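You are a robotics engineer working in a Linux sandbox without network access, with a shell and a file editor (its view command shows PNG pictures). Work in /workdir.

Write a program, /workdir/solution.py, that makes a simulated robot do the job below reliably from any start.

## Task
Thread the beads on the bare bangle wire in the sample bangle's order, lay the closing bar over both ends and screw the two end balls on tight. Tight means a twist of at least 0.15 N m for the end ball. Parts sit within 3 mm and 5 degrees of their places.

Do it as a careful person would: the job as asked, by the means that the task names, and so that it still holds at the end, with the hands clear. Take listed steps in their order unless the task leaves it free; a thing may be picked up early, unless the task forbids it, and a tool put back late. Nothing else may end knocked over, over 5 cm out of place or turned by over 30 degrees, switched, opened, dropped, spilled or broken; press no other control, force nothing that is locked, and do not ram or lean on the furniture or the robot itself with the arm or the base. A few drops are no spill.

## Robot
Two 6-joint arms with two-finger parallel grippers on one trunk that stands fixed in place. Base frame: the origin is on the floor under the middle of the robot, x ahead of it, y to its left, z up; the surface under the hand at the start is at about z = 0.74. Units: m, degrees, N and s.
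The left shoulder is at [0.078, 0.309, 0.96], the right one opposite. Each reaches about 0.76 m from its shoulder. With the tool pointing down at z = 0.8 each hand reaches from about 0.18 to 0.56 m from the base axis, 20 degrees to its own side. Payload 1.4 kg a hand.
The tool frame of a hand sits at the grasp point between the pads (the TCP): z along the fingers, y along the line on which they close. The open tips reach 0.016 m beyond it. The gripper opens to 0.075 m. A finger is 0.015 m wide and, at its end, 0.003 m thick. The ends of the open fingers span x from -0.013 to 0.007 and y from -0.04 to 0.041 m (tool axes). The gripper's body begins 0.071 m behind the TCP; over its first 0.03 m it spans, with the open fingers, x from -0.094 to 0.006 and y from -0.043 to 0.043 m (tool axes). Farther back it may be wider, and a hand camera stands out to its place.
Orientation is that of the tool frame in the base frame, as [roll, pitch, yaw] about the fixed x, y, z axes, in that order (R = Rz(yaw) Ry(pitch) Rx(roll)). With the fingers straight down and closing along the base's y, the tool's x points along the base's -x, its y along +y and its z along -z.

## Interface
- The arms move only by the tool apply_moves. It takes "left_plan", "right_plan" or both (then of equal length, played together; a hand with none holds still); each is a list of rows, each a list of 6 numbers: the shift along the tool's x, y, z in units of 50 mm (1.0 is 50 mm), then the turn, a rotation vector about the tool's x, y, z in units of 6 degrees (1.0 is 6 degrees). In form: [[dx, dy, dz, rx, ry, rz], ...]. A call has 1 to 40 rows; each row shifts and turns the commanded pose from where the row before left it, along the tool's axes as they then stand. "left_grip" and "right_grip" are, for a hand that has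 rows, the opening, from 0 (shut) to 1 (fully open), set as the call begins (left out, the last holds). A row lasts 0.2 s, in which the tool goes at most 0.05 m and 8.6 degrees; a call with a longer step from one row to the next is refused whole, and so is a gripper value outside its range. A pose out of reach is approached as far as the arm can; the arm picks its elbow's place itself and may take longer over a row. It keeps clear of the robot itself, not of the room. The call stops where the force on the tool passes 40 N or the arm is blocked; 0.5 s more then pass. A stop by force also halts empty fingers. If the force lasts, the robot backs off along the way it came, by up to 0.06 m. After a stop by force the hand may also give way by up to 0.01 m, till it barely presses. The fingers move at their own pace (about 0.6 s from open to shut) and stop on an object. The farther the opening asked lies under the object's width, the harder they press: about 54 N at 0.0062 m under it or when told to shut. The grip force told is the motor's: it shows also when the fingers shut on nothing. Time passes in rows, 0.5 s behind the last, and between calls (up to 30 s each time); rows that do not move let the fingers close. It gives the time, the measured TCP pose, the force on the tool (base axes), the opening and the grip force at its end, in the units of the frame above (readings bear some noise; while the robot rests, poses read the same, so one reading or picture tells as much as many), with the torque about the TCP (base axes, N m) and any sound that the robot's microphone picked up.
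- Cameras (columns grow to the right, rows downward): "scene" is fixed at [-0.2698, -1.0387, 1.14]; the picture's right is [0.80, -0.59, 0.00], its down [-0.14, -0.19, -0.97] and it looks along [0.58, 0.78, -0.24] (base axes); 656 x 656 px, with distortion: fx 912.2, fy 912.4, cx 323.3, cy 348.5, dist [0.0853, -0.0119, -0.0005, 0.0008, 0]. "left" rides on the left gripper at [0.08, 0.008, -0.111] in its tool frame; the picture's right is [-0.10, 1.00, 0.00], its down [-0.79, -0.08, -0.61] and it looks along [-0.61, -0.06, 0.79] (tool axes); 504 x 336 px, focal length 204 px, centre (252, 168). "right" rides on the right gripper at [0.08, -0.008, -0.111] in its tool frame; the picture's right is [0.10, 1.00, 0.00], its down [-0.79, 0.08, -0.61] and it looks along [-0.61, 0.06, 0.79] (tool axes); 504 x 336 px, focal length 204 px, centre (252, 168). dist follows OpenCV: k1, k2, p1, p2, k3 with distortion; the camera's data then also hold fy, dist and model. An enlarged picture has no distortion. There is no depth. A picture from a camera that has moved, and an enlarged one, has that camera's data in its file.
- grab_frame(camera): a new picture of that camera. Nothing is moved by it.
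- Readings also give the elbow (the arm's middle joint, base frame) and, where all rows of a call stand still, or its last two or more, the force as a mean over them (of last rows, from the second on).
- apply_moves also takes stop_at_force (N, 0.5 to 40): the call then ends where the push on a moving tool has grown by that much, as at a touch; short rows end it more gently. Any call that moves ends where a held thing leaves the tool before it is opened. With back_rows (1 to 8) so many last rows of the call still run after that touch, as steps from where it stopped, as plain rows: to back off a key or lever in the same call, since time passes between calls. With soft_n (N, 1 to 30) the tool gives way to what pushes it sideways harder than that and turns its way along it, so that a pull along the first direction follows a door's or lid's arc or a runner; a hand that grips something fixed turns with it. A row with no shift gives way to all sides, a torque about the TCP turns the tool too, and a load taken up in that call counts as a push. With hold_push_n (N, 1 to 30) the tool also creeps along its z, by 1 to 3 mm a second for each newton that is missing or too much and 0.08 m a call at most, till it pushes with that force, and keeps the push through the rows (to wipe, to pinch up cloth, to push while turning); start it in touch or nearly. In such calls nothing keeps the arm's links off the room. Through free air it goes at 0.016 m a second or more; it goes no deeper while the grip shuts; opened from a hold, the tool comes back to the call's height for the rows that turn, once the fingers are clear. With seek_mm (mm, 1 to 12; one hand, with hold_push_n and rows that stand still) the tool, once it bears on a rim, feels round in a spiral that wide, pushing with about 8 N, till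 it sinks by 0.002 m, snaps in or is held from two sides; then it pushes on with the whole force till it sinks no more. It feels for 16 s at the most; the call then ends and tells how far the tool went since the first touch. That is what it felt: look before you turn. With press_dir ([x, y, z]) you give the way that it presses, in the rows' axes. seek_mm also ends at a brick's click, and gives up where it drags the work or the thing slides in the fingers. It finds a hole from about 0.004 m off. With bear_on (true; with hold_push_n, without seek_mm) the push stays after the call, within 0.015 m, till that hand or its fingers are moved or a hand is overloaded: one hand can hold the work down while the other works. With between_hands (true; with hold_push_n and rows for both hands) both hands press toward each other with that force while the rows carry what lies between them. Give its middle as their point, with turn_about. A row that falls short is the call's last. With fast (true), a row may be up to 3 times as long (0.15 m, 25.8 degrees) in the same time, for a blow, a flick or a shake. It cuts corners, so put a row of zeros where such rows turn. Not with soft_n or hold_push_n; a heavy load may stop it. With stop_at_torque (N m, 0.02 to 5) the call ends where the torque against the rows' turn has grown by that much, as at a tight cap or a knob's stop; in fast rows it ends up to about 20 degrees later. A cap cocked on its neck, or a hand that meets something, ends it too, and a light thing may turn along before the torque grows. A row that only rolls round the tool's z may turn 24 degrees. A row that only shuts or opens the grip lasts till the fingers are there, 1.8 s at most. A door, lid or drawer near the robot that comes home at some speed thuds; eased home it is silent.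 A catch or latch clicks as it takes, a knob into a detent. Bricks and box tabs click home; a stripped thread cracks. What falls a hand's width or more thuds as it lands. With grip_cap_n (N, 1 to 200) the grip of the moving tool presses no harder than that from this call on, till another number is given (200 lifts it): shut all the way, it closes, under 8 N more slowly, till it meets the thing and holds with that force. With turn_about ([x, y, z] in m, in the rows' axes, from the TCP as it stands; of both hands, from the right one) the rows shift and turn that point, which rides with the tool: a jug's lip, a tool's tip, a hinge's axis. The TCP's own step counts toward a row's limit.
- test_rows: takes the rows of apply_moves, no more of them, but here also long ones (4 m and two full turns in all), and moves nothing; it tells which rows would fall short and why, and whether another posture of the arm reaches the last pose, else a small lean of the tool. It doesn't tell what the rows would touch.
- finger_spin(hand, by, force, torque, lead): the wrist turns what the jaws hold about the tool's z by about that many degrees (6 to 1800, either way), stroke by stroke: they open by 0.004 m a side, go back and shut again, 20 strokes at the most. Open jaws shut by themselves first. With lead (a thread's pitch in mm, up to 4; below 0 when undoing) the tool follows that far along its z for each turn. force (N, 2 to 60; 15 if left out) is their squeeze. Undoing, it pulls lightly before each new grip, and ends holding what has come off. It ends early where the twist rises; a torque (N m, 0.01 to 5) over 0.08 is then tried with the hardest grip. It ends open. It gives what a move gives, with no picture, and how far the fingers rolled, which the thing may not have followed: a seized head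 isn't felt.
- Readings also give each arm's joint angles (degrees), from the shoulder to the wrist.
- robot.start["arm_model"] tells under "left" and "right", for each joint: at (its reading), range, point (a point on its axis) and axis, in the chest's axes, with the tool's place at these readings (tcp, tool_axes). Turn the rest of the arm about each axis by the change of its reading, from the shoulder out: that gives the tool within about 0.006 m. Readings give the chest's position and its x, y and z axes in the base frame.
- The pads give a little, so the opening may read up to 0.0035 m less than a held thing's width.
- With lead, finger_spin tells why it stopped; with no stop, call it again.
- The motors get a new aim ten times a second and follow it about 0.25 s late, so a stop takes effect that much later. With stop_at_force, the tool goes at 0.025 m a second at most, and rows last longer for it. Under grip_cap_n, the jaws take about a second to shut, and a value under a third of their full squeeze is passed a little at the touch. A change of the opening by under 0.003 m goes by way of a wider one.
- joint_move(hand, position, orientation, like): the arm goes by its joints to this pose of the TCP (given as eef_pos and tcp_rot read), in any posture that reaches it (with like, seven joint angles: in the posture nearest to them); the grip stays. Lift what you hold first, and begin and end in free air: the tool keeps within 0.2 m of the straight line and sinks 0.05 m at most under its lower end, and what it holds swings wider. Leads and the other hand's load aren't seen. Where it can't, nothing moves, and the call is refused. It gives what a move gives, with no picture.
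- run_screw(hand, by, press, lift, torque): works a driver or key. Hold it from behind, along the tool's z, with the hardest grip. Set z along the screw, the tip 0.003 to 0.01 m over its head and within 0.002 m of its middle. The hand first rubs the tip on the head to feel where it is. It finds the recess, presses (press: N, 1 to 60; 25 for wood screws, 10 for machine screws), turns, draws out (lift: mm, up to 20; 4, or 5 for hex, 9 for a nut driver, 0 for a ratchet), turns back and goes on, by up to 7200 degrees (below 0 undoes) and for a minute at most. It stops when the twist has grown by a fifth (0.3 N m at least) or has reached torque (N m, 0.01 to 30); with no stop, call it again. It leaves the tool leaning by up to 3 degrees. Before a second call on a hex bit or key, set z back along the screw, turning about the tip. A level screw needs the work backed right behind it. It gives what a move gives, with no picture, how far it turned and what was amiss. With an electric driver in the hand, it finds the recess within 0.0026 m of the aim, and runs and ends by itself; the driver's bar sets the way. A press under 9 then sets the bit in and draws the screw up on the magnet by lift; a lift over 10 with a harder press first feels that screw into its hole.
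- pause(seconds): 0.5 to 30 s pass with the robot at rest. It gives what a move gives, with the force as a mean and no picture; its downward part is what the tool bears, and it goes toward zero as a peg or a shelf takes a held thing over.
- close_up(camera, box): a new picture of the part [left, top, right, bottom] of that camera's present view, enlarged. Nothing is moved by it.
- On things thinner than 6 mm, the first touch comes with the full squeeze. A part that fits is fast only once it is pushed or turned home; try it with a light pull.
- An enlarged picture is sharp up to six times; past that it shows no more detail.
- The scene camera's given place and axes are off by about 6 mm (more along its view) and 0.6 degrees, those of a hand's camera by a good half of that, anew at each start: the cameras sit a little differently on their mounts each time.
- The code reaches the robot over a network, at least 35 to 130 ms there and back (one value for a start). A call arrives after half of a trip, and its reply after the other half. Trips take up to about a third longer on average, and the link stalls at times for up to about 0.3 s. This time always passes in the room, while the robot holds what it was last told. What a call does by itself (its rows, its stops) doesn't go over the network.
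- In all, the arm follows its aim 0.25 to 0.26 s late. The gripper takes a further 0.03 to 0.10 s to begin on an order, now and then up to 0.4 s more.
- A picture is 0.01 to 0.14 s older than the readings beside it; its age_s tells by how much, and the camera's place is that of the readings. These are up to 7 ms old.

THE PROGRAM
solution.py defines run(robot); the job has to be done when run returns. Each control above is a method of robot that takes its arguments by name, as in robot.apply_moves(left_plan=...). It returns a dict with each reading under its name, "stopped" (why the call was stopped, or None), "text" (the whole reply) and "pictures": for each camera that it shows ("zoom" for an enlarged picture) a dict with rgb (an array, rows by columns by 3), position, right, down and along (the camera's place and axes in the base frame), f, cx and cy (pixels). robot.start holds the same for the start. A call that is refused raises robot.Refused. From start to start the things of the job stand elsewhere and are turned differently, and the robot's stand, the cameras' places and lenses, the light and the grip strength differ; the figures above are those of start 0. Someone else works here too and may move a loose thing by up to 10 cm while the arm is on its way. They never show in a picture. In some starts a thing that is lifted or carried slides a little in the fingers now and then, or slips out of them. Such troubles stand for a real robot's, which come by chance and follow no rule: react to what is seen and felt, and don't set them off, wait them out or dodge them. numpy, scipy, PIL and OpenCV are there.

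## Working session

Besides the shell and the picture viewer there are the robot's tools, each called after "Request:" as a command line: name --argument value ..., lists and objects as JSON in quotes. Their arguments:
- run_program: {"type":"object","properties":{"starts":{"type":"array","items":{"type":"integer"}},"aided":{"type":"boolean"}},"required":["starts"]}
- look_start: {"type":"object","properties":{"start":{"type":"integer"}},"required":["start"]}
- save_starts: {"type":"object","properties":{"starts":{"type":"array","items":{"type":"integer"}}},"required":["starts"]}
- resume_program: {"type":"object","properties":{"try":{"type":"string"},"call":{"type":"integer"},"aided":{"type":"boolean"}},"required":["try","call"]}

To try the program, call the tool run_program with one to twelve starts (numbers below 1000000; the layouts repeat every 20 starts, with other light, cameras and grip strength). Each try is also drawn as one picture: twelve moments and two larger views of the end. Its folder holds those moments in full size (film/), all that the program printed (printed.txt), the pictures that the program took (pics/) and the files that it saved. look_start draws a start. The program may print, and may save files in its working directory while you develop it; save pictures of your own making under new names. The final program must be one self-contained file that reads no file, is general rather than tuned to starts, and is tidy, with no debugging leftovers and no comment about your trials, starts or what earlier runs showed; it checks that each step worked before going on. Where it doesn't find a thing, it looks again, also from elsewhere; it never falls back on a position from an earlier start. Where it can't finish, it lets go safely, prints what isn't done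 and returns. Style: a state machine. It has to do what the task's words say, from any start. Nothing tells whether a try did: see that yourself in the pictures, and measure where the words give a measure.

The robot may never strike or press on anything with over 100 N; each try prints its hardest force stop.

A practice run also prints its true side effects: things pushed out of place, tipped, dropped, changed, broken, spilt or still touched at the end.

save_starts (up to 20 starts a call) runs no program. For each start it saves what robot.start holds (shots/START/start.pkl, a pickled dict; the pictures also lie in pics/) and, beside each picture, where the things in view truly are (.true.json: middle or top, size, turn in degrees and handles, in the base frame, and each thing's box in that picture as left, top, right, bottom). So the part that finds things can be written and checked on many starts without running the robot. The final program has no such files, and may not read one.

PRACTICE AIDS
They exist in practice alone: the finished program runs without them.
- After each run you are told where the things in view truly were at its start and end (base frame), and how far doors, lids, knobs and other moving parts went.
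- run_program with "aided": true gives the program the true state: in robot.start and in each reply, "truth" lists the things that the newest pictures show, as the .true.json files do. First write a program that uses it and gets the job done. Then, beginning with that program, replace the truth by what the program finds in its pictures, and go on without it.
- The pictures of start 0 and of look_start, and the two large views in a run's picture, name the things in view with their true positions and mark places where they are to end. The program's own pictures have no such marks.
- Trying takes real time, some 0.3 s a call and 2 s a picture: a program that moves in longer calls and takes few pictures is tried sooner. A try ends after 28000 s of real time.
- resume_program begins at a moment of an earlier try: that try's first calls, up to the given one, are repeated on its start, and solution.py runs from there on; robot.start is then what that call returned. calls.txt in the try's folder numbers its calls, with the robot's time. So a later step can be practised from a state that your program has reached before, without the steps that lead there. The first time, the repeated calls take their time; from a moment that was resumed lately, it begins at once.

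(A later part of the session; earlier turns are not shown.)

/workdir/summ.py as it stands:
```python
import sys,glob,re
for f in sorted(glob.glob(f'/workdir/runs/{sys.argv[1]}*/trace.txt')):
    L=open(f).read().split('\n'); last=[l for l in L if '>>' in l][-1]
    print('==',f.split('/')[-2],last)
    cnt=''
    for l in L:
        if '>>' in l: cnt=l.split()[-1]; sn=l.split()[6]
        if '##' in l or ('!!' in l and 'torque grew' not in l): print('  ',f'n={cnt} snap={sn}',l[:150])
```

```bash
cd /workdir; python3 summ.py 024
```

```text
== 024_start100 [118] >> give_up call 448 snap 131 t=653 real=1171 8
   n=0 snap=9 [36] ## thread: the teal bead does not go on the wire
   n=8 snap=82 [98] !! settle right hand out of reach, approached as far as the arm can: row 3 (row 3: the arm would meet the robot's body; short by 0.005 m and 0.0 
   n=8 snap=82 [98] !! settle right hand out of reach, approached as far as the arm can: row 1 (row 1: the arm would meet the robot's body; short by 0.006 m and 0.0 
   n=8 snap=82 [98] !! settle right hand out of reach, approached as far as the arm can: row 1 (row 1: the arm would meet the robot's body; short by 0.006 m and 0.0 
   n=8 snap=82 [98] !! settle right hand out of reach, approached as far as the arm can: row 1 (row 1: the arm would meet the robot's body; short by 0.005 m and 0.0 
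   n=8 snap=82 [99] !! settle right hand out of reach, approached as far as the arm can: row 1 (row 1: the arm would meet the robot's body; short by 0.005 m and 0.0 
   n=8 snap=82 [99] !! settle right hand out of reach, approached as far as the arm can: row 1 (row 1: the arm would meet the robot's body; short by 0.005 m and 0.0 
   n=8 snap=82 [99] !! settle right hand out of reach, approached as far as the arm can: row 1 (row 1: the arm would meet the robot's body; short by 0.004 m and 0.0 
   n=8 snap=82 [99] !! settle right hand out of reach, approached as far as the arm can: row 1 (row 1: the arm would meet the robot's body; short by 0.004 m and 0.0 
   n=8 snap=82 [99] !! settle right hand out of reach, approached as far as the arm can: row 1 (row 1: the arm would meet the robot's body; short by 0.006 m and 0.0 
   n=8 snap=82 [100] ## pick: the fingers missed the white bead
   n=8 snap=87 [101] !! travel right hand out of reach, approached as far as the arm can: row 2 (row 2: the arm would meet the robot's body; short by 0.006 m and 0.0
   n=8 snap=87 [102] !! settle right hand out of reach, approached as far as the arm can: row 1 (row 1: the arm would meet the robot's body; short by 0.005 m and 0.0
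   n=8 snap=87 [102] !! settle right hand out of reach, approached as far as the arm can: row 1 (row 1: the arm would meet the robot's body; short by 0.006 m and 0.0
   n=8 snap=87 [102] !! settle right hand out of reach, approached as far as the arm can: row 1 (row 1: the arm would meet the robot's body; short by 0.005 m and 0.0
   n=8 snap=87 [102] !! settle right hand out of reach, approached as far as the arm can: row 1 (row 1: the arm would meet the robot's body; short by 0.006 m and 0.0
   n=8 snap=87 [102] !! settle right hand out of reach, approached as far as the arm can: row 1 (row 1: the arm would meet the robot's body; short by 0.005 m and 0.0
   n=8 snap=87 [103] !! settle right hand out of reach, approached as far as the arm can: row 7 (row 7: the arm would meet the robot's body; short by 0.006 m and 0.0
   n=8 snap=87 [103] !! settle right hand out of reach, approached as far as the arm can: row 1 (row 1: the arm would meet the robot's body; short by 0.005 m and 0.0
   n=8 snap=87 [104] ## pick: the fingers missed the white bead
   n=8 snap=92 [108] ## pick: the fingers missed the white bead
   n=8 snap=95 [108] !! travel right hand out of reach, approached as far as the arm can: row 14 (row 14: the arm can't take that pose from this posture; short by 0.
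   n=8 snap=95 [110] ## inspect: the white bead is not where it was
   n=8 snap=98 [112] ## inspect: the white bead is not where it was
   n=8 snap=101 [112] !! travel right hand out of reach, approached as far as the arm can: row 13 (row 13: the arm would meet the robot's body; short by 0.021 m and 1
   n=8 snap=103 [113] !! travel right hand out of reach, approached as far as the arm can: row 1 (row 1: the arm would meet the robot's body; short by 0.003 m and 0.0
   n=8 snap=103 [114] !! settle right hand out of reach, approached as far as the arm can: row 1 (row 1: the arm would meet the robot's body; short by 0.006 m and 7.0
   n=8 snap=103 [114] !! settle right hand out of reach, approached as far as the arm can: row 16 (row 16: joint 4 at its end (1 is at the shoulder); short by 0.004 m
   n=8 snap=103 [114] !! settle right hand out of reach, approached as far as the arm can: row 1 (row 1: joint 4 at its end (1 is at the shoulder); short by 0.005 m a
   n=8 snap=103 [114] !! settle right hand out of reach, approached as far as the arm can: row 1 (row 1: joint 4 at its end (1 is at the shoulder); short by 0.003 m a
   n=8 snap=103 [114] !! settle right hand out of reach, approached as far as the arm can: row 33 (row 33: joint 4 at its end (1 is at the shoulder); short by 0.005 m
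   n=8 snap=103 [115] !! settle the right forearm leant on something, up to 27 N | stopped in row 34 (right hand): the force on the tool passed its limit at 40 N (the
   n=8 snap=103 [115] !! settle the right forearm leant on something, up to 43 N | hardest press of base, trunk or arm so far: 43 N | stopped in row 8 (right hand): t
   n=8 snap=103 [115] !! settle the right forearm leant on something, up to 12 N | hardest press of base, trunk or arm so far: 43 N | stopped in row 16 (right hand): 
   n=8 snap=103 [115] !! settle hardest press of base, trunk or arm so far: 43 N | stopped in row 15 (right hand): the force on the tool passed its limit at 40 N (the
   n=8 snap=103 [115] !! settle right hand out of reach, approached as far as the arm can: row 20 (row 20: joint 4 at its end (1 is at the shoulder); short by 0.007 m
   n=8 snap=103 [116] ## pick: the fingers missed the white bead
   n=8 snap=104 [116] !! nudge hardest press of base, trunk or arm so far: 43 N | stopped in row 10 (right hand): the force on the tool passed its limit at 40 N (the 
   n=8 snap=106 [116] !! travel hardest press of base, trunk or arm so far: 43 N | stopped in row 5 (right hand): the force on the tool passed its limit at 43 N (the 
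   n=8 snap=106 [116] ## inspect: stopped in row 5 (right hand): the force on the tool passed its limit at 43 N (the readings are from after the stop) (hand on the ro
   n=8 snap=107 [116] !! nudge hardest press of base, trunk or arm so far: 43 N | stopped in row 13 (right hand): the force on the tool passed its limit at 40 N (the 
   n=8 snap=109 [116] !! travel hardest press of base, trunk or arm so far: 43 N | stopped in row 6 (right hand): the force on the tool passed its limit at 42 N (the 
   n=8 snap=109 [116] ## inspect: stopped in row 6 (right hand): the force on the tool passed its limit at 42 N (the readings are from after the stop) (hand on the ro
   n=8 snap=110 [116] !! nudge hardest press of base, trunk or arm so far: 43 N | stopped in row 12 (right hand): the force on the tool passed its limit at 40 N (the 
   n=8 snap=112 [116] !! travel hardest press of base, trunk or arm so far: 43 N | stopped in row 6 (right hand): the force on the tool passed its limit at 42 N (the 
   n=8 snap=112 [116] ## inspect: stopped in row 6 (right hand): the force on the tool passed its limit at 42 N (the readings are from after the stop) (hand on the ro
   n=8 snap=113 [116] !! nudge hardest press of base, trunk or arm so far: 43 N | stopped in row 11 (right hand): the force on the tool passed its limit at 40 N (the 
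   n=8 snap=115 [116] !! travel hardest press of base, trunk or arm so far: 43 N | stopped in row 6 (right hand): the force on the tool passed its limit at 47 N (the 
   n=8 snap=115 [116] ## inspect: stopped in row 6 (right hand): the force on the tool passed its limit at 47 N (the readings are from after the stop) (hand on the ro
   n=8 snap=116 [116] !! nudge hardest press of base, trunk or arm so far: 43 N | stopped in row 11 (right hand): the force on the tool passed its limit at 41 N (the 
   n=8 snap=118 [116] !! travel hardest press of base, trunk or arm so far: 43 N | stopped in row 6 (right hand): the force on the tool passed its limit at 44 N (the 
   n=8 snap=118 [116] ## inspect: stopped in row 6 (right hand): the force on the tool passed its limit at 44 N (the readings are from after the stop) (hand on the ro
   n=8 snap=119 [116] !! nudge hardest press of base, trunk or arm so far: 43 N | stopped in row 12 (right hand): the force on the tool passed its limit at 40 N (the 
   n=8 snap=121 [116] !! travel right hand out of reach, approached as far as the arm can: row 6 (row 6: joint 4 at its end (1 is at the shoulder); short by 0.025 m a
   n=8 snap=121 [116] ## inspect: stopped in row 6 (right hand): the force on the tool passed its limit at 43 N (the readings are from after the stop) (hand on the ro
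   n=8 snap=122 [116] !! nudge the right forearm leant on something, up to 29 N | hardest press of base, trunk or arm so far: 43 N | stopped in row 5 (right hand): th
   n=8 snap=124 [116] !! travel right hand out of reach, approached as far as the arm can: row 1 (row 1: the arm would meet the robot's body; short by 0.022 m and 5.0
   n=8 snap=124 [116] !! travel hardest press of base, trunk or arm so far: 43 N | stopped in row 5 (right hand): the force on the tool passed its limit at 40 N (the 
   n=8 snap=124 [116] ## inspect: stopped in row 5 (right hand): the force on the tool passed its limit at 40 N (the readings are from after the stop) (hand on the ro
   n=8 snap=125 [116] !! nudge right hand out of reach, approached as far as the arm can: row 1 (row 1: the arm would meet the robot's body; short by 0.008 m and 2.0 
   n=8 snap=127 [116] !! travel right hand out of reach, approached as far as the arm can: row 1 (row 1: the arm would meet the robot's body; short by 0.029 m and 0.0
   n=8 snap=127 [116] !! travel hardest press of base, trunk or arm so far: 43 N | stopped in row 9 (right hand): the force on the tool passed its limit at 40 N (the 
   n=8 snap=127 [116] ## inspect: stopped in row 9 (right hand): the force on the tool passed its limit at 40 N (the readings are from after the stop) (hand on the ro
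   n=8 snap=128 [116] !! nudge hardest press of base, trunk or arm so far: 43 N
   n=8 snap=130 [116] !! travel hardest press of base, trunk or arm so far: 43 N
   n=8 snap=130 [118] ## inspect: the white bead is not where it was
   n=8 snap=131 [118] !! nudge hardest press of base, trunk or arm so far: 43 N
   n=8 snap=131 [118] !! travel right hand out of reach, approached as far as the arm can: row 3 (row 3: joint 6 at its end (1 is at the shoulder); short by 0.017 m a
   n=8 snap=131 [118] ## Not done: white bead, white bead, purple bead, purple bead, closing bar, end ball, end ball
== 024_start103 [232] >> finish call 969 snap 224 t=1526 real=4096 15
   n=3 snap=33 [55] ## pick: the white bead is not where it was
   n=3 snap=36 [57] ## inspect: the white bead is not where it was
   n=4 snap=53 [72] ## thread: the pink bead does not go on the wire
   n=8 snap=93 [107] ## thread: the white bead does not go on the wire
   n=13 snap=147 [156] ## line_up: the wire is not where it was
   n=13 snap=151 [160] ## line_up: the wire is not where it was
   n=13 snap=155 [163] ## line_up: the wire is not where it was
   n=13 snap=159 [166] ## line_up: the wire is not where it was
   n=13 snap=167 [173] ## line_up: the wire is not where it was
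   n=13 snap=171 [176] ## line_up: the wire is not where it was
   n=15 snap=224 [233] ## Done: the beads match the sample, the bar is on and both end balls are tight
== 024_start111 [284] >> give_up call 627 snap 99 t=744 real=1385 5
   n=1 snap=17 [44] ## line_up: the ends of the wire are not seen clearly
   n=4 snap=46 [67] ## pick: the pink bead is not where it was
   n=4 snap=49 [69] ## inspect: the pink bead is not where it was
   n=5 snap=63 [78] !! travel left hand out of reach, approached as far as the arm can: row 3 (row 3: the arm would meet the robot's body; short by 0.013 m and 2.0 d
   n=5 snap=63 [78] !! travel left hand out of reach, approached as far as the arm can: row 1 (row 1: the arm would meet the robot's body; short by 0.008 m and 7.0 d
   n=5 snap=63 [79] !! settle left hand out of reach, approached as far as the arm can: row 2 (row 2: the arm would meet the robot's body; short by 0.006 m and 1.0 d
   n=5 snap=63 [79] !! settle left hand out of reach, approached as far as the arm can: row 1 (row 1: joint 4 at its end (1 is at the shoulder); short by 0.005 m and
   n=5 snap=63 [80] !! settle left hand out of reach, approached as far as the arm can: row 14 (row 14: the arm would meet the robot's body; short by 0.006 m and 2.0
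   n=5 snap=63 [80] !! settle left hand out of reach, approached as far as the arm can: row 1 (row 1: the arm would meet the robot's body; short by 0.005 m and 7.0 d
   n=5 snap=63 [80] !! settle left hand out of reach, approached as far as the arm can: row 1 (row 1: the arm would meet the robot's body; short by 0.006 m and 3.0 d
   n=5 snap=63 [80] !! settle left hand out of reach, approached as far as the arm can: row 2 (row 2: joint 6 at its end (1 is at the shoulder); short by 0.007 m and
   n=5 snap=63 [80] !! settle left hand out of reach, approached as far as the arm can: row 1 (row 1: joint 6 at its end (1 is at the shoulder); short by 0.005 m and
   n=5 snap=63 [81] ## pick: the fingers missed the pink bead
   n=5 snap=66 [81] !! travel left hand out of reach, approached as far as the arm can: row 29 (row 29: the arm is stretched; short by 0.008 m and 1.0 degrees) | the
   n=5 snap=66 [83] ## inspect: the pink bead is not where it was
   n=5 snap=67 [83] !! nudge left hand out of reach, approached as far as the arm can: row 1 (row 1: the arm is stretched; short by 0.006 m and 2.0 degrees)
   n=5 snap=68 [83] ## choose: no pink bead is in sight
   n=5 snap=69 [83] !! nudge left hand out of reach, approached as far as the arm can: row 1 (row 1: the arm is stretched; short by 0.01 m and 0.0 degrees)
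   n=5 snap=70 [83] !! travel left hand out of reach, approached as far as the arm can: row 1 (row 1: the arm is stretched; short by 0.023 m and 0.0 degrees)
   n=5 snap=70 [83] !! travel left hand out of reach, approached as far as the arm can: row 1 (row 1: the arm is stretched; short by 0.02 m and 1.0 degrees)
   n=5 snap=70 [83] !! survey_views left hand out of reach, approached as far as the arm can: row 8 (row 8: the arm can't take that pose from this posture; short by 
   n=5 snap=70 [83] !! survey_views left hand out of reach, approached as far as the arm can: row 1 (row 1: the arm can't take that pose from this posture; short by 
   n=5 snap=70 [85] !! survey_views left hand out of reach, approached as far as the arm can: row 2 (row 2: joint 4 at its end (1 is at the shoulder); short by 0.025
   n=5 snap=70 [87] !! survey_views left hand out of reach, approached as far as the arm can: row 1 (row 1: joint 4 at its end (1 is at the shoulder); short by 0.026
   n=5 snap=70 [89] !! survey_views left hand out of reach, approached as far as the arm can: row 5 (row 5: the arm can't take that pose from this posture; short by 
   n=5 snap=70 [91] !! survey_views left hand out of reach, approached as far as the arm can: row 1 (row 1: joint 4 at its end (1 is at the shoulder); short by 0.015
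< truncated lines 111-177 >
... snap=87 [256] !! survey_views left hand out of reach, approached as far as the arm can: row 1 (row 1: joint 4 at its end (1 is at the shoulder); short by 0.00
   n=5 snap=87 [256] !! survey_views the left forearm leant on something, up to 12 N
   n=5 snap=87 [256] !! survey_views the left forearm leant on something, up to 15 N | stopped in row 3 (left hand): the arm was blocked; the commanded pose is now t
   n=5 snap=87 [258] !! survey_views left hand out of reach, approached as far as the arm can: row 6 (row 6: the arm would meet the robot's body; short by 0.011 m an
   n=5 snap=87 [262] !! survey_views left hand out of reach, approached as far as the arm can: row 7 (row 7: the arm can't take that pose from this posture; short by
   n=5 snap=87 [268] !! survey_views left hand out of reach, approached as far as the arm can: row 3 (row 3: joint 4 at its end (1 is at the shoulder); short by 0.01
   n=5 snap=87 [270] !! survey_views left hand out of reach, approached as far as the arm can: row 1 (row 1: joint 4 at its end (1 is at the shoulder); short by 0.01
   n=5 snap=88 [284] !! travel stopped in row 5 (left hand): the force on the tool passed its limit at 40 N (the readings are from after the stop); the commanded pos
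   n=5 snap=88 [284] ## find_wire: stopped in row 5 (left hand): the force on the tool passed its limit at 40 N (the readings are from after the stop); the commanded
   n=5 snap=89 [284] !! nudge left hand out of reach, approached as far as the arm can: row 3 (row 3: joint 4 at its end (1 is at the shoulder); short by 0.011 m and
   n=5 snap=90 [284] !! travel left hand out of reach, approached as far as the arm can: row 1 (row 1: joint 4 at its end (1 is at the shoulder); short by 0.026 m an
   n=5 snap=90 [284] !! travel the left forearm leant on something, up to 37 N | stopped in row 5 (left hand): the arm was blocked (forearm on something outside); th
   n=5 snap=90 [284] ## survey: stopped in row 5 (left hand): the arm was blocked (forearm on something outside); the commanded pose is now the measured one
   n=5 snap=91 [284] !! nudge left hand out of reach, approached as far as the arm can: row 2 (row 2: joint 4 at its end (1 is at the shoulder); short by 0.012 m and
   n=5 snap=92 [284] !! travel left hand out of reach, approached as far as the arm can: row 1 (row 1: joint 4 at its end (1 is at the shoulder); short by 0.026 m an
   n=5 snap=92 [284] !! travel the left forearm leant on something, up to 31 N | stopped in row 3 (left hand): the arm was blocked; the commanded pose is now the mea
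   n=5 snap=92 [284] ## survey: stopped in row 3 (left hand): the arm was blocked; the commanded pose is now the measured one
   n=5 snap=93 [284] !! nudge left hand out of reach, approached as far as the arm can: row 1 (row 1: the arm would meet the robot's body; short by 0.01 m and 1.0 de
   n=5 snap=94 [284] !! travel left hand out of reach, approached as far as the arm can: row 1 (row 1: the arm would meet the robot's body; short by 0.029 m and 0.0 
   n=5 snap=94 [284] !! travel the left forearm leant on something, up to 30 N | stopped in row 3 (left hand): the arm was blocked (forearm on something outside); th
   n=5 snap=94 [284] ## survey: stopped in row 3 (left hand): the arm was blocked (forearm on something outside); the commanded pose is now the measured one
   n=5 snap=95 [284] !! nudge left hand out of reach, approached as far as the arm can: row 1 (row 1: the arm would meet the robot's body; short by 0.01 m and 1.0 de
   n=5 snap=96 [284] !! travel the left forearm leant on something, up to 29 N | stopped in row 3 (left hand): the arm was blocked (forearm on something outside); th
   n=5 snap=96 [284] ## survey: stopped in row 3 (left hand): the arm was blocked (forearm on something outside); the commanded pose is now the measured one
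   n=5 snap=97 [284] !! nudge left hand out of reach, approached as far as the arm can: row 1 (row 1: the arm would meet the robot's body; short by 0.01 m and 1.0 de
   n=5 snap=98 [284] !! travel the left forearm leant on something, up to 29 N | stopped in row 2 (left hand): the arm was blocked; the commanded pose is now the mea
   n=5 snap=98 [284] ## survey: stopped in row 2 (left hand): the arm was blocked; the commanded pose is now the measured one
   n=5 snap=99 [284] !! nudge left hand out of reach, approached as far as the arm can: row 1 (row 1: the arm would meet the robot's body; short by 0.01 m and 1.0 de
   n=5 snap=99 [284] !! travel the left forearm leant on something, up to 27 N | stopped in row 3 (left hand): the arm was blocked (forearm on something outside); th
   n=5 snap=99 [284] ## The hand is not clear: stopped in row 3 (left hand): the arm was blocked (forearm on something outside); the commanded pose is now the measur
   n=5 snap=99 [284] ## Not done: pink bead, yellow bead, yellow bead, white bead, white bead, purple bead, purple bead, closing bar, end ball, end ball
== 024_start114 [172] >> give_up call 431 snap 87 t=611 real=1073 3
   n=3 snap=33 [54] !! travel right hand out of reach, approached as far as the arm can: row 2 (row 2: the arm would meet the robot's body; short by 0.004 m and 0.0 
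   n=3 snap=33 [55] ## pick: the white bead is not where it was
   n=3 snap=36 [57] ## inspect: the white bead is not where it was
   n=3 snap=41 [58] !! travel right hand out of reach, approached as far as the arm can: row 2 (row 2: the arm would meet the robot's body; short by 0.014 m and 4.0 
   n=3 snap=41 [58] !! travel right hand out of reach, approached as far as the arm can: row 1 (row 1: the arm would meet the robot's body; short by 0.006 m and 7.0 
   n=3 snap=41 [59] !! settle right hand out of reach, approached as far as the arm can: row 1 (row 1: joint 6 at its end (1 is at the shoulder); short by 0.005 m an
   n=3 snap=41 [59] !! settle right hand out of reach, approached as far as the arm can: row 1 (row 1: joint 6 at its end (1 is at the shoulder); short by 0.004 m an
   n=3 snap=41 [59] !! settle right hand out of reach, approached as far as the arm can: row 19 (row 19: joint 6 at its end (1 is at the shoulder); short by 0.004 m 
   n=3 snap=41 [59] !! settle right hand out of reach, approached as far as the arm can: row 1 (row 1: joint 4 at its end (1 is at the shoulder); short by 0.004 m an
   n=3 snap=41 [60] !! settle right hand out of reach, approached as far as the arm can: row 5 (row 5: joint 4 at its end (1 is at the shoulder); short by 0.008 m an
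   n=3 snap=41 [60] !! settle right hand out of reach, approached as far as the arm can: row 1 (row 1: joint 4, 5 at its end (1 is at the shoulder); short by 0.004 m
   n=3 snap=41 [60] !! settle right hand out of reach, approached as far as the arm can: row 2 (row 2: joint 6 at its end (1 is at the shoulder); short by 0.008 m an
   n=3 snap=41 [60] !! settle right hand out of reach, approached as far as the arm can: row 2 (row 2: joint 6 at its end (1 is at the shoulder); short by 0.008 m an
   n=3 snap=41 [61] ## pick: the fingers missed the white bead
   n=3 snap=44 [61] !! travel right hand out of reach, approached as far as the arm can: row 10 (row 10: joint 4 at its end (1 is at the shoulder); short by 0.019 m 
   n=3 snap=44 [63] ## inspect: the white bead is not where it was
   n=3 snap=47 [65] ## inspect: the white bead is not where it was
   n=3 snap=50 [67] ## inspect: the white bead is not where it was
   n=3 snap=53 [68] ## inspect: the white bead is not where it was
   n=3 snap=56 [68] !! travel right hand out of reach, approached as far as the arm can: row 8 (row 8: joint 4 at its end (1 is at the shoulder); short by 0.01 m and
   n=3 snap=60 [75] ## line_up: the ends of the wire are not seen clearly
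   n=3 snap=64 [75] !! travel right hand out of reach, approached as far as the arm can: row 4 (row 4: joint 4 at its end (1 is at the shoulder); short by 0.023 m an
   n=3 snap=64 [77] ## inspect: the white bead is not where it was
   n=3 snap=66 [77] ## choose: no white bead is in sight
   n=3 snap=68 [77] !! travel right hand out of reach, approached as far as the arm can: row 6 (row 6: joint 4 at its end (1 is at the shoulder); short by 0.011 m an
   n=3 snap=68 [77] !! survey_views right hand out of reach, approached as far as the arm can: row 1 (row 1: joint 4 at its end (1 is at the shoulder); short by 0.02
   n=3 snap=68 [91] !! survey_views right hand out of reach, approached as far as the arm can: row 1 (row 1: joint 4 at its end (1 is at the shoulder); short by 0.02
   n=3 snap=68 [93] !! survey_views right hand out of reach, approached as far as the arm can: row 1 (row 1: joint 4 at its end (1 is at the shoulder); short by 0.00
   n=3 snap=68 [95] !! survey_views right hand out of reach, approached as far as the arm can: row 1 (row 1: joint 4 at its end (1 is at the shoulder); short by 0.01
   n=3 snap=68 [105] ## survey: the stand is not in sight
   n=3 snap=70 [105] !! travel right hand out of reach, approached as far as the arm can: row 3 (row 3: the arm would meet the robot's body; short by 0.024 m and 1.0
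   n=3 snap=70 [105] !! survey_views right hand out of reach, approached as far as the arm can: row 1 (row 1: the arm would meet the robot's body; short by 0.027 m a
   n=3 snap=70 [119] !! survey_views right hand out of reach, approached as far as the arm can: row 1 (row 1: the arm would meet the robot's body; short by 0.03 m an
   n=3 snap=70 [121] !! survey_views right hand out of reach, approached as far as the arm can: row 1 (row 1: the arm would meet the robot's body; short by 0.029 m a
   n=3 snap=70 [123] !! survey_views right hand out of reach, approached as far as the arm can: row 1 (row 1: the arm would meet the robot's body; short by 0.029 m a
   n=3 snap=70 [125] !! survey_views right hand out of reach, approached as far as the arm can: row 5 (row 5: joint 4 at its end (1 is at the shoulder); short by 0.0
   n=3 snap=70 [127] !! survey_views right hand out of reach, approached as far as the arm can: row 1 (row 1: joint 4 at its end (1 is at the shoulder); short by 0.0
   n=3 snap=70 [129] !! survey_views right hand out of reach, approached as far as the arm can: row 1 (row 1: joint 4 at its end (1 is at the shoulder); short by 0.0
   n=3 snap=70 [131] !! survey_views right hand out of reach, approached as far as the arm can: row 1 (row 1: joint 4 at its end (1 is at the shoulder); short by 0.0
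   n=3 snap=71 [133] !! travel right hand out of reach, approached as far as the arm can: row 6 (row 6: joint 4 at its end (1 is at the shoulder); short by 0.014 m a
   n=3 snap=71 [135] ## find_wire: the wire is not in sight
   n=3 snap=73 [149] !! survey_views right hand out of reach, approached as far as the arm can: row 7 (row 7: the arm can't take that pose from this posture; short b
   n=3 snap=73 [151] !! survey_views right hand out of reach, approached as far as the arm can: row 3 (row 3: joint 4 at its end (1 is at the shoulder); short by 0.0
   n=3 snap=73 [153] !! survey_views right hand out of reach, approached as far as the arm can: row 1 (row 1: joint 4 at its end (1 is at the shoulder); short by 0.0
   n=3 snap=73 [155] !! survey_views right hand out of reach, approached as far as the arm can: row 12 (row 12: joint 4 at its end (1 is at the shoulder); short by 0
   n=3 snap=73 [157] !! survey_views right hand out of reach, approached as far as the arm can: row 1 (row 1: joint 4 at its end (1 is at the shoulder); short by 0.0
   n=3 snap=73 [159] !! survey_views right hand out of reach, approached as far as the arm can: row 1 (row 1: joint 4 at its end (1 is at the shoulder); short by 0.0
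   n=3 snap=73 [161] !! survey_views right hand out of reach, approached as far as the arm can: row 1 (row 1: joint 4 at its end (1 is at the shoulder); short by 0.0
   n=3 snap=73 [163] !! survey_views right hand out of reach, approached as far as the arm can: row 1 (row 1: joint 4 at its end (1 is at the shoulder); short by 0.0
   n=3 snap=74 [163] !! travel right hand out of reach, approached as far as the arm can: row 4 (row 4: joint 4 at its end (1 is at the shoulder); short by 0.005 m a
   n=3 snap=76 [164] !! travel right hand out of reach, approached as far as the arm can: row 4 (row 4: joint 4 at its end (1 is at the shoulder); short by 0.009 m a
   n=3 snap=78 [165] !! travel right hand out of reach, approached as far as the arm can: row 2 (row 2: joint 4 at its end (1 is at the shoulder); short by 0.021 m a
   n=3 snap=78 [166] !! settle right hand out of reach, approached as far as the arm can: row 3 (row 3: joint 4 at its end (1 is at the shoulder); short by 0.007 m a
   n=3 snap=78 [166] !! settle right hand out of reach, approached as far as the arm can: row 1 (row 1: joint 4 at its end (1 is at the shoulder); short by 0.005 m a
   n=3 snap=78 [166] !! settle right hand out of reach, approached as far as the arm can: row 1 (row 1: joint 4 at its end (1 is at the shoulder); short by 0.004 m a
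   n=3 snap=78 [166] !! settle right hand out of reach, approached as far as the arm can: row 1 (row 1: the arm would meet the robot's body; short by 0.006 m and 0.0
   n=3 snap=78 [166] !! settle right hand out of reach, approached as far as the arm can: row 5 (row 5: joint 4 at its end (1 is at the shoulder); short by 0.004 m a
   n=3 snap=78 [167] !! settle right hand out of reach, approached as far as the arm can: row 1 (row 1: joint 4 at its end (1 is at the shoulder); short by 0.005 m a
   n=3 snap=78 [167] !! settle right hand out of reach, approached as far as the arm can: row 2 (row 2: the arm can't take that pose from this posture; short by 0.00
   n=3 snap=78 [167] !! settle right hand out of reach, approached as far as the arm can: row 1 (row 1: joint 4, 5 at its end (1 is at the shoulder); short by 0.004 
   n=3 snap=78 [168] ## pick: the fingers missed the white bead
   n=3 snap=79 [168] !! nudge right hand out of reach, approached as far as the arm can: row 1 (row 1: joint 4, 5 at its end (1 is at the shoulder); short by 0.007 m
   n=3 snap=81 [168] !! travel right hand out of reach, approached as far as the arm can: row 29 (row 29: joint 6 at its end (1 is at the shoulder); short by 0.007 m
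   n=3 snap=83 [169] !! travel right hand out of reach, approached as far as the arm can: row 2 (row 2: joint 6 at its end (1 is at the shoulder); short by 0.017 m a
   n=3 snap=83 [169] !! travel right hand out of reach, approached as far as the arm can: row 1 (row 1: the arm can't take that pose from this posture; short by 0.01
   n=3 snap=83 [170] ## pick: the white bead is not where it was
   n=3 snap=84 [170] !! nudge right hand out of reach, approached as far as the arm can: row 2 (row 2: joint 6 at its end (1 is at the shoulder); short by 0.009 m an
   n=3 snap=86 [172] ## inspect: the white bead is not where it was
   n=3 snap=87 [172] ## Not done: white bead, pink bead, pink bead, yellow bead, yellow bead, white bead, white bead, purple bead, purple bead, closing bar, end ball
```

```bash
cd /workdir && ls && wc -l src/*.py
```

```text
an1.py
an10.py
an11.py
an12.py
an13.py
an14.py
an15.py
an16.py
an17.py
an18.py
an19.py
an2.py
an20.py
an21.py
an22.py
an23.py
an24.py
an25.py
an26.py
an27.py
an28.py
an29.py
an3.py
an30.py
an31.py
an32.py
an33.py
an34.py
an35.py
an36.py
an37.py
an4.py
an5.py
an6.py
an7.py
an8.py
an9.py
build.py
core.py
dev.py
ed.py
exp.py
exp_old.py
exp_screw.py
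exp_t.py
kin.py
lg.py
mkcache.py
mont.py
old
pics
resume.py
runs
shots
show.py
solution.py
src
start0
summ.py
sunk.py
tmp
vis.py
   96 src/00_base.py
  101 src/10_kin.py
  103 src/20_view.py
  102 src/30_round.py
  177 src/35_shape.py
  109 src/40_calib.py
  124 src/45_layout.py
  153 src/47_parts.py
  102 src/48_table.py
  104 src/50_arm.py
   60 src/60_survey.py
  155 src/65_plan.py
  441 src/80_job.py
 1827 total
```

```bash
cd /workdir && cat src/00_base.py src/10_kin.py src/48_table.py src/50_arm.py
```

```text
"""Make a bangle like the sample: thread the beads, lay the closing bar, screw on the end balls."""
import itertools
from dataclasses import dataclass, field

import cv2
import numpy as np
from scipy.optimize import least_squares
from scipy.spatial.transform import Rotation

# Sizes of the parts and of the work place (m).
TABLE_Z = 0.74
BOARD_HEIGHT = 0.007
RADIUS = 0.008
BEAD_HEIGHT = 0.012
BALL_HEIGHT = 0.015
WIRE_RADIUS = 0.002
WIRE_SPAN = 0.072
WIRE_TOP_Z = TABLE_Z + 0.127
BAR_SIZE = np.array([0.092, 0.016, 0.005])
BAR_REST_Z = TABLE_Z + 0.0185
CLEAR_Z = TABLE_Z + 0.215
UP = np.array([0.0, 0.0, 1.0])


class Trouble(Exception):
    """A step did not work out."""


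# ---------------------------------------------------------------- geometry

def unit(v):
    v = np.asarray(v, float)
    return v / np.linalg.norm(v, axis=-1, keepdims=True)


def norm(v):
    return np.linalg.norm(v, axis=-1)


def turn(vector):
    return Rotation.from_rotvec(vector).as_matrix()


def turn_vector(matrix):
    return Rotation.from_matrix(matrix).as_rotvec()


def pose(rotation, position):
    out = np.eye(4)
    out[:3, :3], out[:3, 3] = rotation, position
    return out


def upright(yaw, position, tilt=0.0):
    """A frame with this heading, whose z leans that way by the tilt (degrees)."""
    return pose(Rotation.from_euler('ZY', [yaw, tilt], degrees=True).as_matrix(), position)


def shifted(frame, shift):
    return pose(frame[:3, :3], frame[:3, 3] + shift)


def place(frame, points):
    """Points given in a frame, in the axes that the frame is given in."""
    return np.asarray(points) @ frame[:3, :3].T + frame[:3, 3]


def local(frame, points):
    return (np.asarray(points) - frame[:3, 3]) @ frame[:3, :3]


def tool_rotation(yaw, pitch, roll=0.0):
    """Fingers straight down, then swung out by pitch toward the heading yaw (degrees)."""
    return Rotation.from_euler('ZYZ', [yaw, 180 - pitch, roll], degrees=True).as_matrix()


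def pose_with(rotation, tool_point, position):
    """The tool pose that puts a point of the tool at a position."""
    return pose(rotation, np.asarray(position) - rotation @ tool_point)


def heading(v):
    return float(np.degrees(np.arctan2(v[1], v[0])))


def level(degrees):
    a = np.radians(degrees)
    return np.stack([np.cos(a), np.sin(a), np.zeros_like(a)], -1)


def wrap(degrees, period=360.0):
    return (degrees + period / 2) % period - period / 2


def circle(n):
    return level(np.arange(n) * 360.0 / n)[:, :2]
# ---------------------------------------------------------------- arms

JOINTS = [0, 1, 3, 4, 5, 6]
HAND_MASS_POINT = np.array([-0.0445, 0.0, -0.12])


class Chain:
    """Kinematics of one arm, and how the true hand and camera lie off the readings.

    errors: joint offsets (6), sag of the three pitch joints (3), shift of the arm's foot (3),
    turn (3) and shift (3) of the camera on its mount.
    """
    USUAL_ERRORS = np.r_[np.zeros(6), np.radians([0.5, 0.5, 2.0]), np.zeros(9)]
    ERROR_SCALE = np.r_[np.radians([0.5, 0.6, 0.6, 3, 3, 3]), np.radians([0.7, 1, 2]), 0.015, 0.008, 0.01,
                        np.radians([0.3] * 3), 0.004, 0.004, 0.008]

    def __init__(self, start, side):
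        model, chest = start['arm_model'][side], np.array(start['chest position'])
        self.side = side
        self.zero = np.radians(model['at'])[JOINTS]
        self.limits = np.radians(model['range'])[JOINTS]
        self.points = np.array(model['point'])[JOINTS] + chest
        self.axes = unit(np.array(model['axis'])[JOINTS])
        self.tool = pose(Rotation.from_matrix(np.transpose(model['tool_axes'])).as_matrix(), model['tcp'] + chest)
        self.foot = self.points[0]
        self.given_mount = np.linalg.inv(self.read_pose(start)) @ camera_pose(start['pictures'][side])
        self.errors = self.USUAL_ERRORS.copy()
        self.table_tone = np.zeros(3)

    def read_pose(self, reading):
        rotation = Rotation.from_euler('xyz', reading[self.side + '_tcp_rot'], degrees=True)
        return pose(rotation.as_matrix(), reading[self.side + '_eef_pos'])

    def read_joints(self, reading):
        seed = np.radians(reading[self.side + '_joint angles'])[JOINTS]
        return self.invert(self.read_pose(reading), seed, self.nominal, self.limits + [-0.05, 0.05])[0]

    def links(self, q):
        """The tool pose, and each joint's axis and a point on it."""
        frame, axes, points = np.eye(4), np.empty((6, 3)), np.empty((6, 3))
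        for i, rotation in enumerate(turn(self.axes * (q - self.zero)[:, None])):
            axes[i], points[i] = frame[:3, :3] @ self.axes[i], place(frame, self.points[i])
            frame = frame @ pose(rotation, self.points[i] - rotation @ self.points[i])
        return frame @ self.tool, axes, points

    def nominal(self, q):
        return self.links(q)[0]

    def jacobian(self, q, tool_point=(0.0, 0.0, 0.0)):
        tool, axes, points = self.links(q)
        return np.vstack([np.cross(axes, place(tool, tool_point) - points).T, axes.T])

    def true(self, q):
        bent = q + self.errors[:6]
        bent[1:4] -= self.errors[6:9] * (self.jacobian(q, HAND_MASS_POINT)[2, 1:4] + [0.35, 0.25, 0.05])
        tool = self.nominal(bent)
        return shifted(tool, self.offset(tool[:3, 3]))

    def offset(self, point):
        """The shift of the whole arm, and that the hand travels a little less far than it is read to."""
        return self.errors[9:12] - [0.007, 0.014, 0] * (point - [0.4, self.foot[1] / 2, 0])

    @property
    def mount(self):
        return self.given_mount @ pose(turn(self.errors[12:15]), self.errors[15:18])

    def bearing(self, point):
        return heading(point - self.foot)

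    def solve(self, goal, seed, spare=0.004):
        """Joint angles for a true tool pose. The elbow keeps some reach to spare, as a straight arm is unsteady."""
        upper, lower = np.diff(self.points[1:4], axis=0)
        spare += max(self.offset(goal[:3, 3]) @ level(self.bearing(goal[:3, 3])), 0)
        limits = self.limits + [0.03, -0.03]
        limits[2, 0] = (self.zero[2] - np.arccos(unit(upper) @ unit(lower))
                        + 2 * np.arccos(1 - spare / (norm(upper) + norm(lower))))
        return self.invert(goal, seed, self.true, limits)

    def reaches(self, goal, spare=0.01):
        return self.solve(goal, self.zero, spare)[1] < 3e-4

    def invert(self, goal, q, forward, limits):
        """Joint angles for a tool pose, and by how much they miss it."""
        weights = np.array([1, 1, 1, 0.2, 0.2, 0.2])
        for _ in range(25):
            now = forward(q)
            miss = weights * np.r_[goal[:3, 3] - now[:3, 3], turn_vector(goal[:3, :3] @ now[:3, :3].T)]
            jac = weights[:, None] * self.jacobian(q)
            for _ in range(2):
                step = np.linalg.solve(jac.T @ jac + 2e-5 * np.eye(6), jac.T @ miss)
                jac[:, np.clip(q + step, *limits.T) == q] = 0
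            if np.abs(step).max() < 1e-5:
                break
            q = np.clip(q + step * min(1.0, 0.4 / np.abs(step).max()), *limits.T)
        return q, norm(miss)


def finger_corners(opening, side):
    """The corners of one finger (tool axes)."""
    outline = [(0.007, 0.016, 0.003), (-0.006, 0.016, 0.003), (-0.075, -0.06, 0.0055), (0.007, -0.06, 0.0055)]
    return np.array([[x, side * (opening / 2 + t), z] for x, z, thick in outline for t in (0, thick)])
# ---------------------------------------------------------------- what is where

def hand_spheres(opening):
    """Spheres that cover the fingers, and others that cover the rest of the hand: x, y, z (tool axes) and radius."""
    outline = np.array([(0.007, -0.06), (0.007, 0.016), (-0.006, 0.016), (-0.075, -0.06)])
    edge = np.concatenate([np.linspace(a, b, n) for a, b, n in zip(outline, outline[1:], (16, 4, 20))])
    fingers = [(x, side * y, z, 0) for x, z in edge for side in (-1, 1) for y in (RADIUS + 0.002, opening / 2 + 0.0035)]
    body = [(x, y, -0.073, 0.002) for x in np.linspace(-0.092, 0.004, 6) for y in np.linspace(-0.041, 0.041, 5)]
    cube = [0.087, 0, -0.12] + np.array(list(itertools.product((-0.009, 0.009), (-0.017, 0, 0.017), (-0.009, 0.009)))) @ turn([0, 0.66, 0])
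    camera = [(*corner, 0.004) for corner in cube] + [(x, 0, -0.125, 0.006) for x in (0.0, 0.02, 0.04, 0.06)]
    wrist = [(-0.044, 0, z, 0.034) for z in np.arange(-0.28, -0.1, 0.025)] + [(-0.1, 0, -0.19, 0.04)]
    return np.array(fingers), np.array(body + camera + wrist)


class Table:
    """The things on the table, as last seen."""
    SURFACE = Block(TABLE_Z * UP, TABLE_Z, (4.0, 4.0))
    ROBOT_BASE = Block(np.zeros(3), 0.845, (0.29, 0.9))

    def __init__(self):
        self.cups, self.boards, self.parts = [], [], []
        self.bangle = self.sample = self.stand = None

    def take_stock(self, top, sightings):
        """Start anew from the pictures of a survey."""
        self.stand, self.boards = top.stand(), top.boards()
        if not (self.sample and self.sample.count):
            self.sample = Bangle(top.sample())
        self.cups = top.cups()
        self.bangle = self.bangle or Bangle(np.eye(4))
        self.bangle.frame[:3, 3] = [*self.stand.middle[:2], WIRE_TOP_Z]
        bar = None if self.bangle.has_bar else top.bar()
        self.parts = [] if bar is None else [Part('bar', bar)]
        groups = group_sightings([seen for seen in sightings if self.is_loose(seen)], 0.008)
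        for group in sorted(groups, key=len, reverse=True):
            if len(group) > 1 or group[0].roundness > 0.7:
                self.add(group[0].kind, self.rest_point(group))

    @property
    def fixtures(self):
        """The tall things: cups, the bangle, and the sample with its base and its back board."""
        frame, yaw = self.sample.frame, self.sample.yaw
        return self.cups + [self.bangle.block, Block(frame[:3, 3], TABLE_Z + 0.055, (0.055, 0.112), yaw),
                            Block(place(frame, [0.008, 0, 0]), SAMPLE_TOP_Z + 0.03, (0.036, 0.1), yaw)]

    def is_loose(self, seen):
        """Whether a sighting is of a part on the table, not of something on a tall thing before it."""
        line = np.linspace(seen.at(), seen.view.eye, 100)
        return all(b.gap(line).min() > 0 for b in self.fixtures + [p.block for p in self.parts if p.kind == 'bar'])

    def rest_point(self, group):
        on_stand = group[0].at(STAND_TOP_Z + 0.007)
        return on_stand if self.stand.beside(on_stand) < 0 else group[0].at(rest_height(group))

    def add(self, kind, point):
        if not any(norm(p.position - point) < 0.011 for p in self.parts):
            self.parts.append(Part(kind, upright(0, point)))

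    def update(self, view, middle, radius):
        """Take the round parts about a place from a new picture. Returns the kinds and places of those it shows."""
        found = [(s.kind, self.rest_point([s])) for s in sight_round_parts(view) if self.is_loose(s)]
        self.parts = [p for p in self.parts if p.kind == 'bar' or norm(p.position - middle) > radius
                      or any(p.kind == kind and norm(p.position - point) < 0.012 for kind, point in found)]
        for kind, point in found:
            self.add(kind, point)
        return found

    def blocks(self, without=None):
        return ([self.SURFACE, self.ROBOT_BASE, self.stand] + self.fixtures + self.boards
                + [p.block for p in self.parts if without is None or norm(p.position - without.position) > 0.01])

    def in_sight(self, eye, part):
        """Whether nothing stands between a camera and the upper half of a part."""
        line = np.linspace(part.position, eye, 60)[3:]
        return all(np.all((b.beside(line) > RADIUS) | (line[:, 2] > b.top)) for b in self.blocks(part))

    def room(self, goal, opening, part):
        """How much room the hand has when it is at a part. Down to -0.004 m it may still do."""
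        fingers, rest = hand_spheres(opening)
        finger_points, rest_points = place(goal, fingers[:, :3]), place(goal, rest[:, :3])
        gaps = []
        for block in self.blocks(part):
            finger_gap, rest_gap = block.gap(finger_points).min(), (block.gap(rest_points) - rest[:, 3]).min()
            if block.top > TABLE_Z + 0.03:
                gaps.append(min(finger_gap, rest_gap) - 0.009)
            else:
                gaps.append(2 * rest_gap - 0.004)
                if block.top > part.position[2] - part.depth + 0.004:
                    gaps.append(finger_gap)
        return min(gaps)

    def rise(self, tool, spheres):
        """By how much a tool pose must be raised so that these spheres pass well above everything."""
        points, radii = place(tool, spheres[:, :3]), spheres[:, 3]
        return max(np.max((b.top + 0.022 + radii - points[:, 2]) * (b.beside(points) < radii + 0.03), initial=0)
                   for b in self.blocks())

    def free_spots(self, room):
        """Bare places that both hands reach easily, the handiest first."""
        spots = np.array([(x, y, TABLE_Z) for x in np.arange(0.28, 0.46, 0.02) for y in np.arange(-0.2, 0.21, 0.02)])
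        spots = spots[np.all([b.beside(spots) > room for b in self.blocks()[1:]], 0)]
        return spots[np.argsort(norm(spots[:, :2] - [0.34, 0]))]
# ---------------------------------------------------------------- moving

FULL_OPENING = 0.075
GRIP_POINT = np.array([0.0025, 0.0, 0.0125])


class Arm(Chain):
    """One arm. Its soft joints stop short of their aim, so each is aimed past its goal."""
    SLACK = np.radians([0.17, 0.45, 0.27, 0.32, 0.22, 0.2])
    STIFFNESS = np.array([100, 130, 130, 30, 25, 15])

    def __init__(self, robot, side, shared):
        super().__init__(robot.start, side)
        self.robot, self.shared = robot, shared
        self.sign = 1 if side == 'left' else -1
        self.aim = self.read_pose(robot.start)
        self.bias, self.doubt = np.zeros(6), 6.0
        self.picture = robot.start['pictures'][side]
        self.opening = FULL_OPENING
        self._joints = (None, None)

    @property
    def reading(self):
        return self.shared['reading']

    @property
    def joints(self):
        if self._joints[0] is not self.reading:
            self._joints = (self.reading, self.read_joints(self.reading))
        return self._joints[1]

    @property
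    def here(self):
        return self.true(self.joints)

    @property
    def width(self):
        return self.reading[self.side + '_width']

    def send(self, aims, opening=None, step=0.03, swing=7.0, rest=0, **options):
        """Move the commanded pose along straight lines through the aims. Returns why it stopped early, or None."""
        rows, start = [], self.aim
        for end in aims:
            twist, shift = turn_vector(start[:3, :3].T @ end[:3, :3]), end[:3, 3] - start[:3, 3]
            count = int(np.ceil(max(norm(shift) / step, np.degrees(norm(twist)) / swing, 1)))
            for i in range(count):
                axes = start[:3, :3] @ turn(twist * i / count)
                rows.append((np.r_[shift @ axes / 0.05, np.degrees(twist) / 6] / count).tolist())
            start = end
        rows += [[0.0] * 6] * rest
        if opening is not None:
            options[self.side + '_grip'], self.opening = opening / FULL_OPENING, opening
        for first in range(0, len(rows), 40):
            self.shared['reading'] = self.robot.apply_moves(**{self.side + '_plan': rows[first:first + 40]}, **options)
            if self.reading['stopped']:
                self.aim = self.read_pose(self.reading)
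                return self.reading['stopped']
        self.aim = start
        return None

    def move(self, *goals, free=True, press=0.0, **options):
        """Bring the true tool through the goals. In free air, what it misses the last one by corrects the bias."""
        aims, q = [], self.joints
        first = q
        for goal in goals:
            before, q = q, self.solve(goal, q)[0]
            way = np.clip((q - before) / np.radians(0.12), -1, 1)
            strain = -press * self.jacobian(q, GRIP_POINT)[2] / self.STIFFNESS
            aims.append(self.nominal(q + way * self.SLACK + strain - self.bias))
        stopped = self.send(aims, **options)
        self.doubt = min(self.doubt + 0.15 + (np.abs(q - first).max() / 0.15) ** 2, 6.0)
        if free and not stopped:
            miss = self.joints - q
            self.doubt += 6.0 * (np.abs(miss).max() > np.radians(0.8))
            self.doubt /= 1 + self.doubt
            self.bias += self.doubt * miss
        return stopped

    def settle(self, goal, within, tries=5):
        """Move to a pose in free air till the tool rests that near it sideways."""
        for _ in range(tries):
            self.move(goal, step=0.006)
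            miss = place(self.here, GRIP_POINT) - place(goal, GRIP_POINT)
            if norm(miss * [1, 1, 0.6]) < within:
                break

    def nudge(self, shift, **options):
        return self.move(shifted(self.here, shift), **options)

    def grip(self, opening, **options):
        return self.send([], opening, rest=1, **options)

    def look(self, box):
        picture = self.robot.close_up(camera=self.side, box=[float(b) for b in box])['pictures']['zoom']
        return HandView(picture, self, self.joints)

    def look_at(self, points, margin=0.015):
        """A picture, as much enlarged as is of use, of some points with a margin round them."""
        view, points = HandView(self.picture, self, self.joints), np.reshape(points, (-1, 3))
        size, pixels = np.array(view.rgb.shape[1::-1]), view.project(points)
        border = margin * view.focal / local(view.frame, points)[:, 2].min()
        half = size * np.clip(((np.ptp(pixels, axis=0) + 2 * border) / size).max(), 1 / 6, 1) / 2
        middle = np.clip((pixels.min(0) + pixels.max(0)) / 2, half, size - half)
        return self.look(np.r_[middle - half, middle + half])
```

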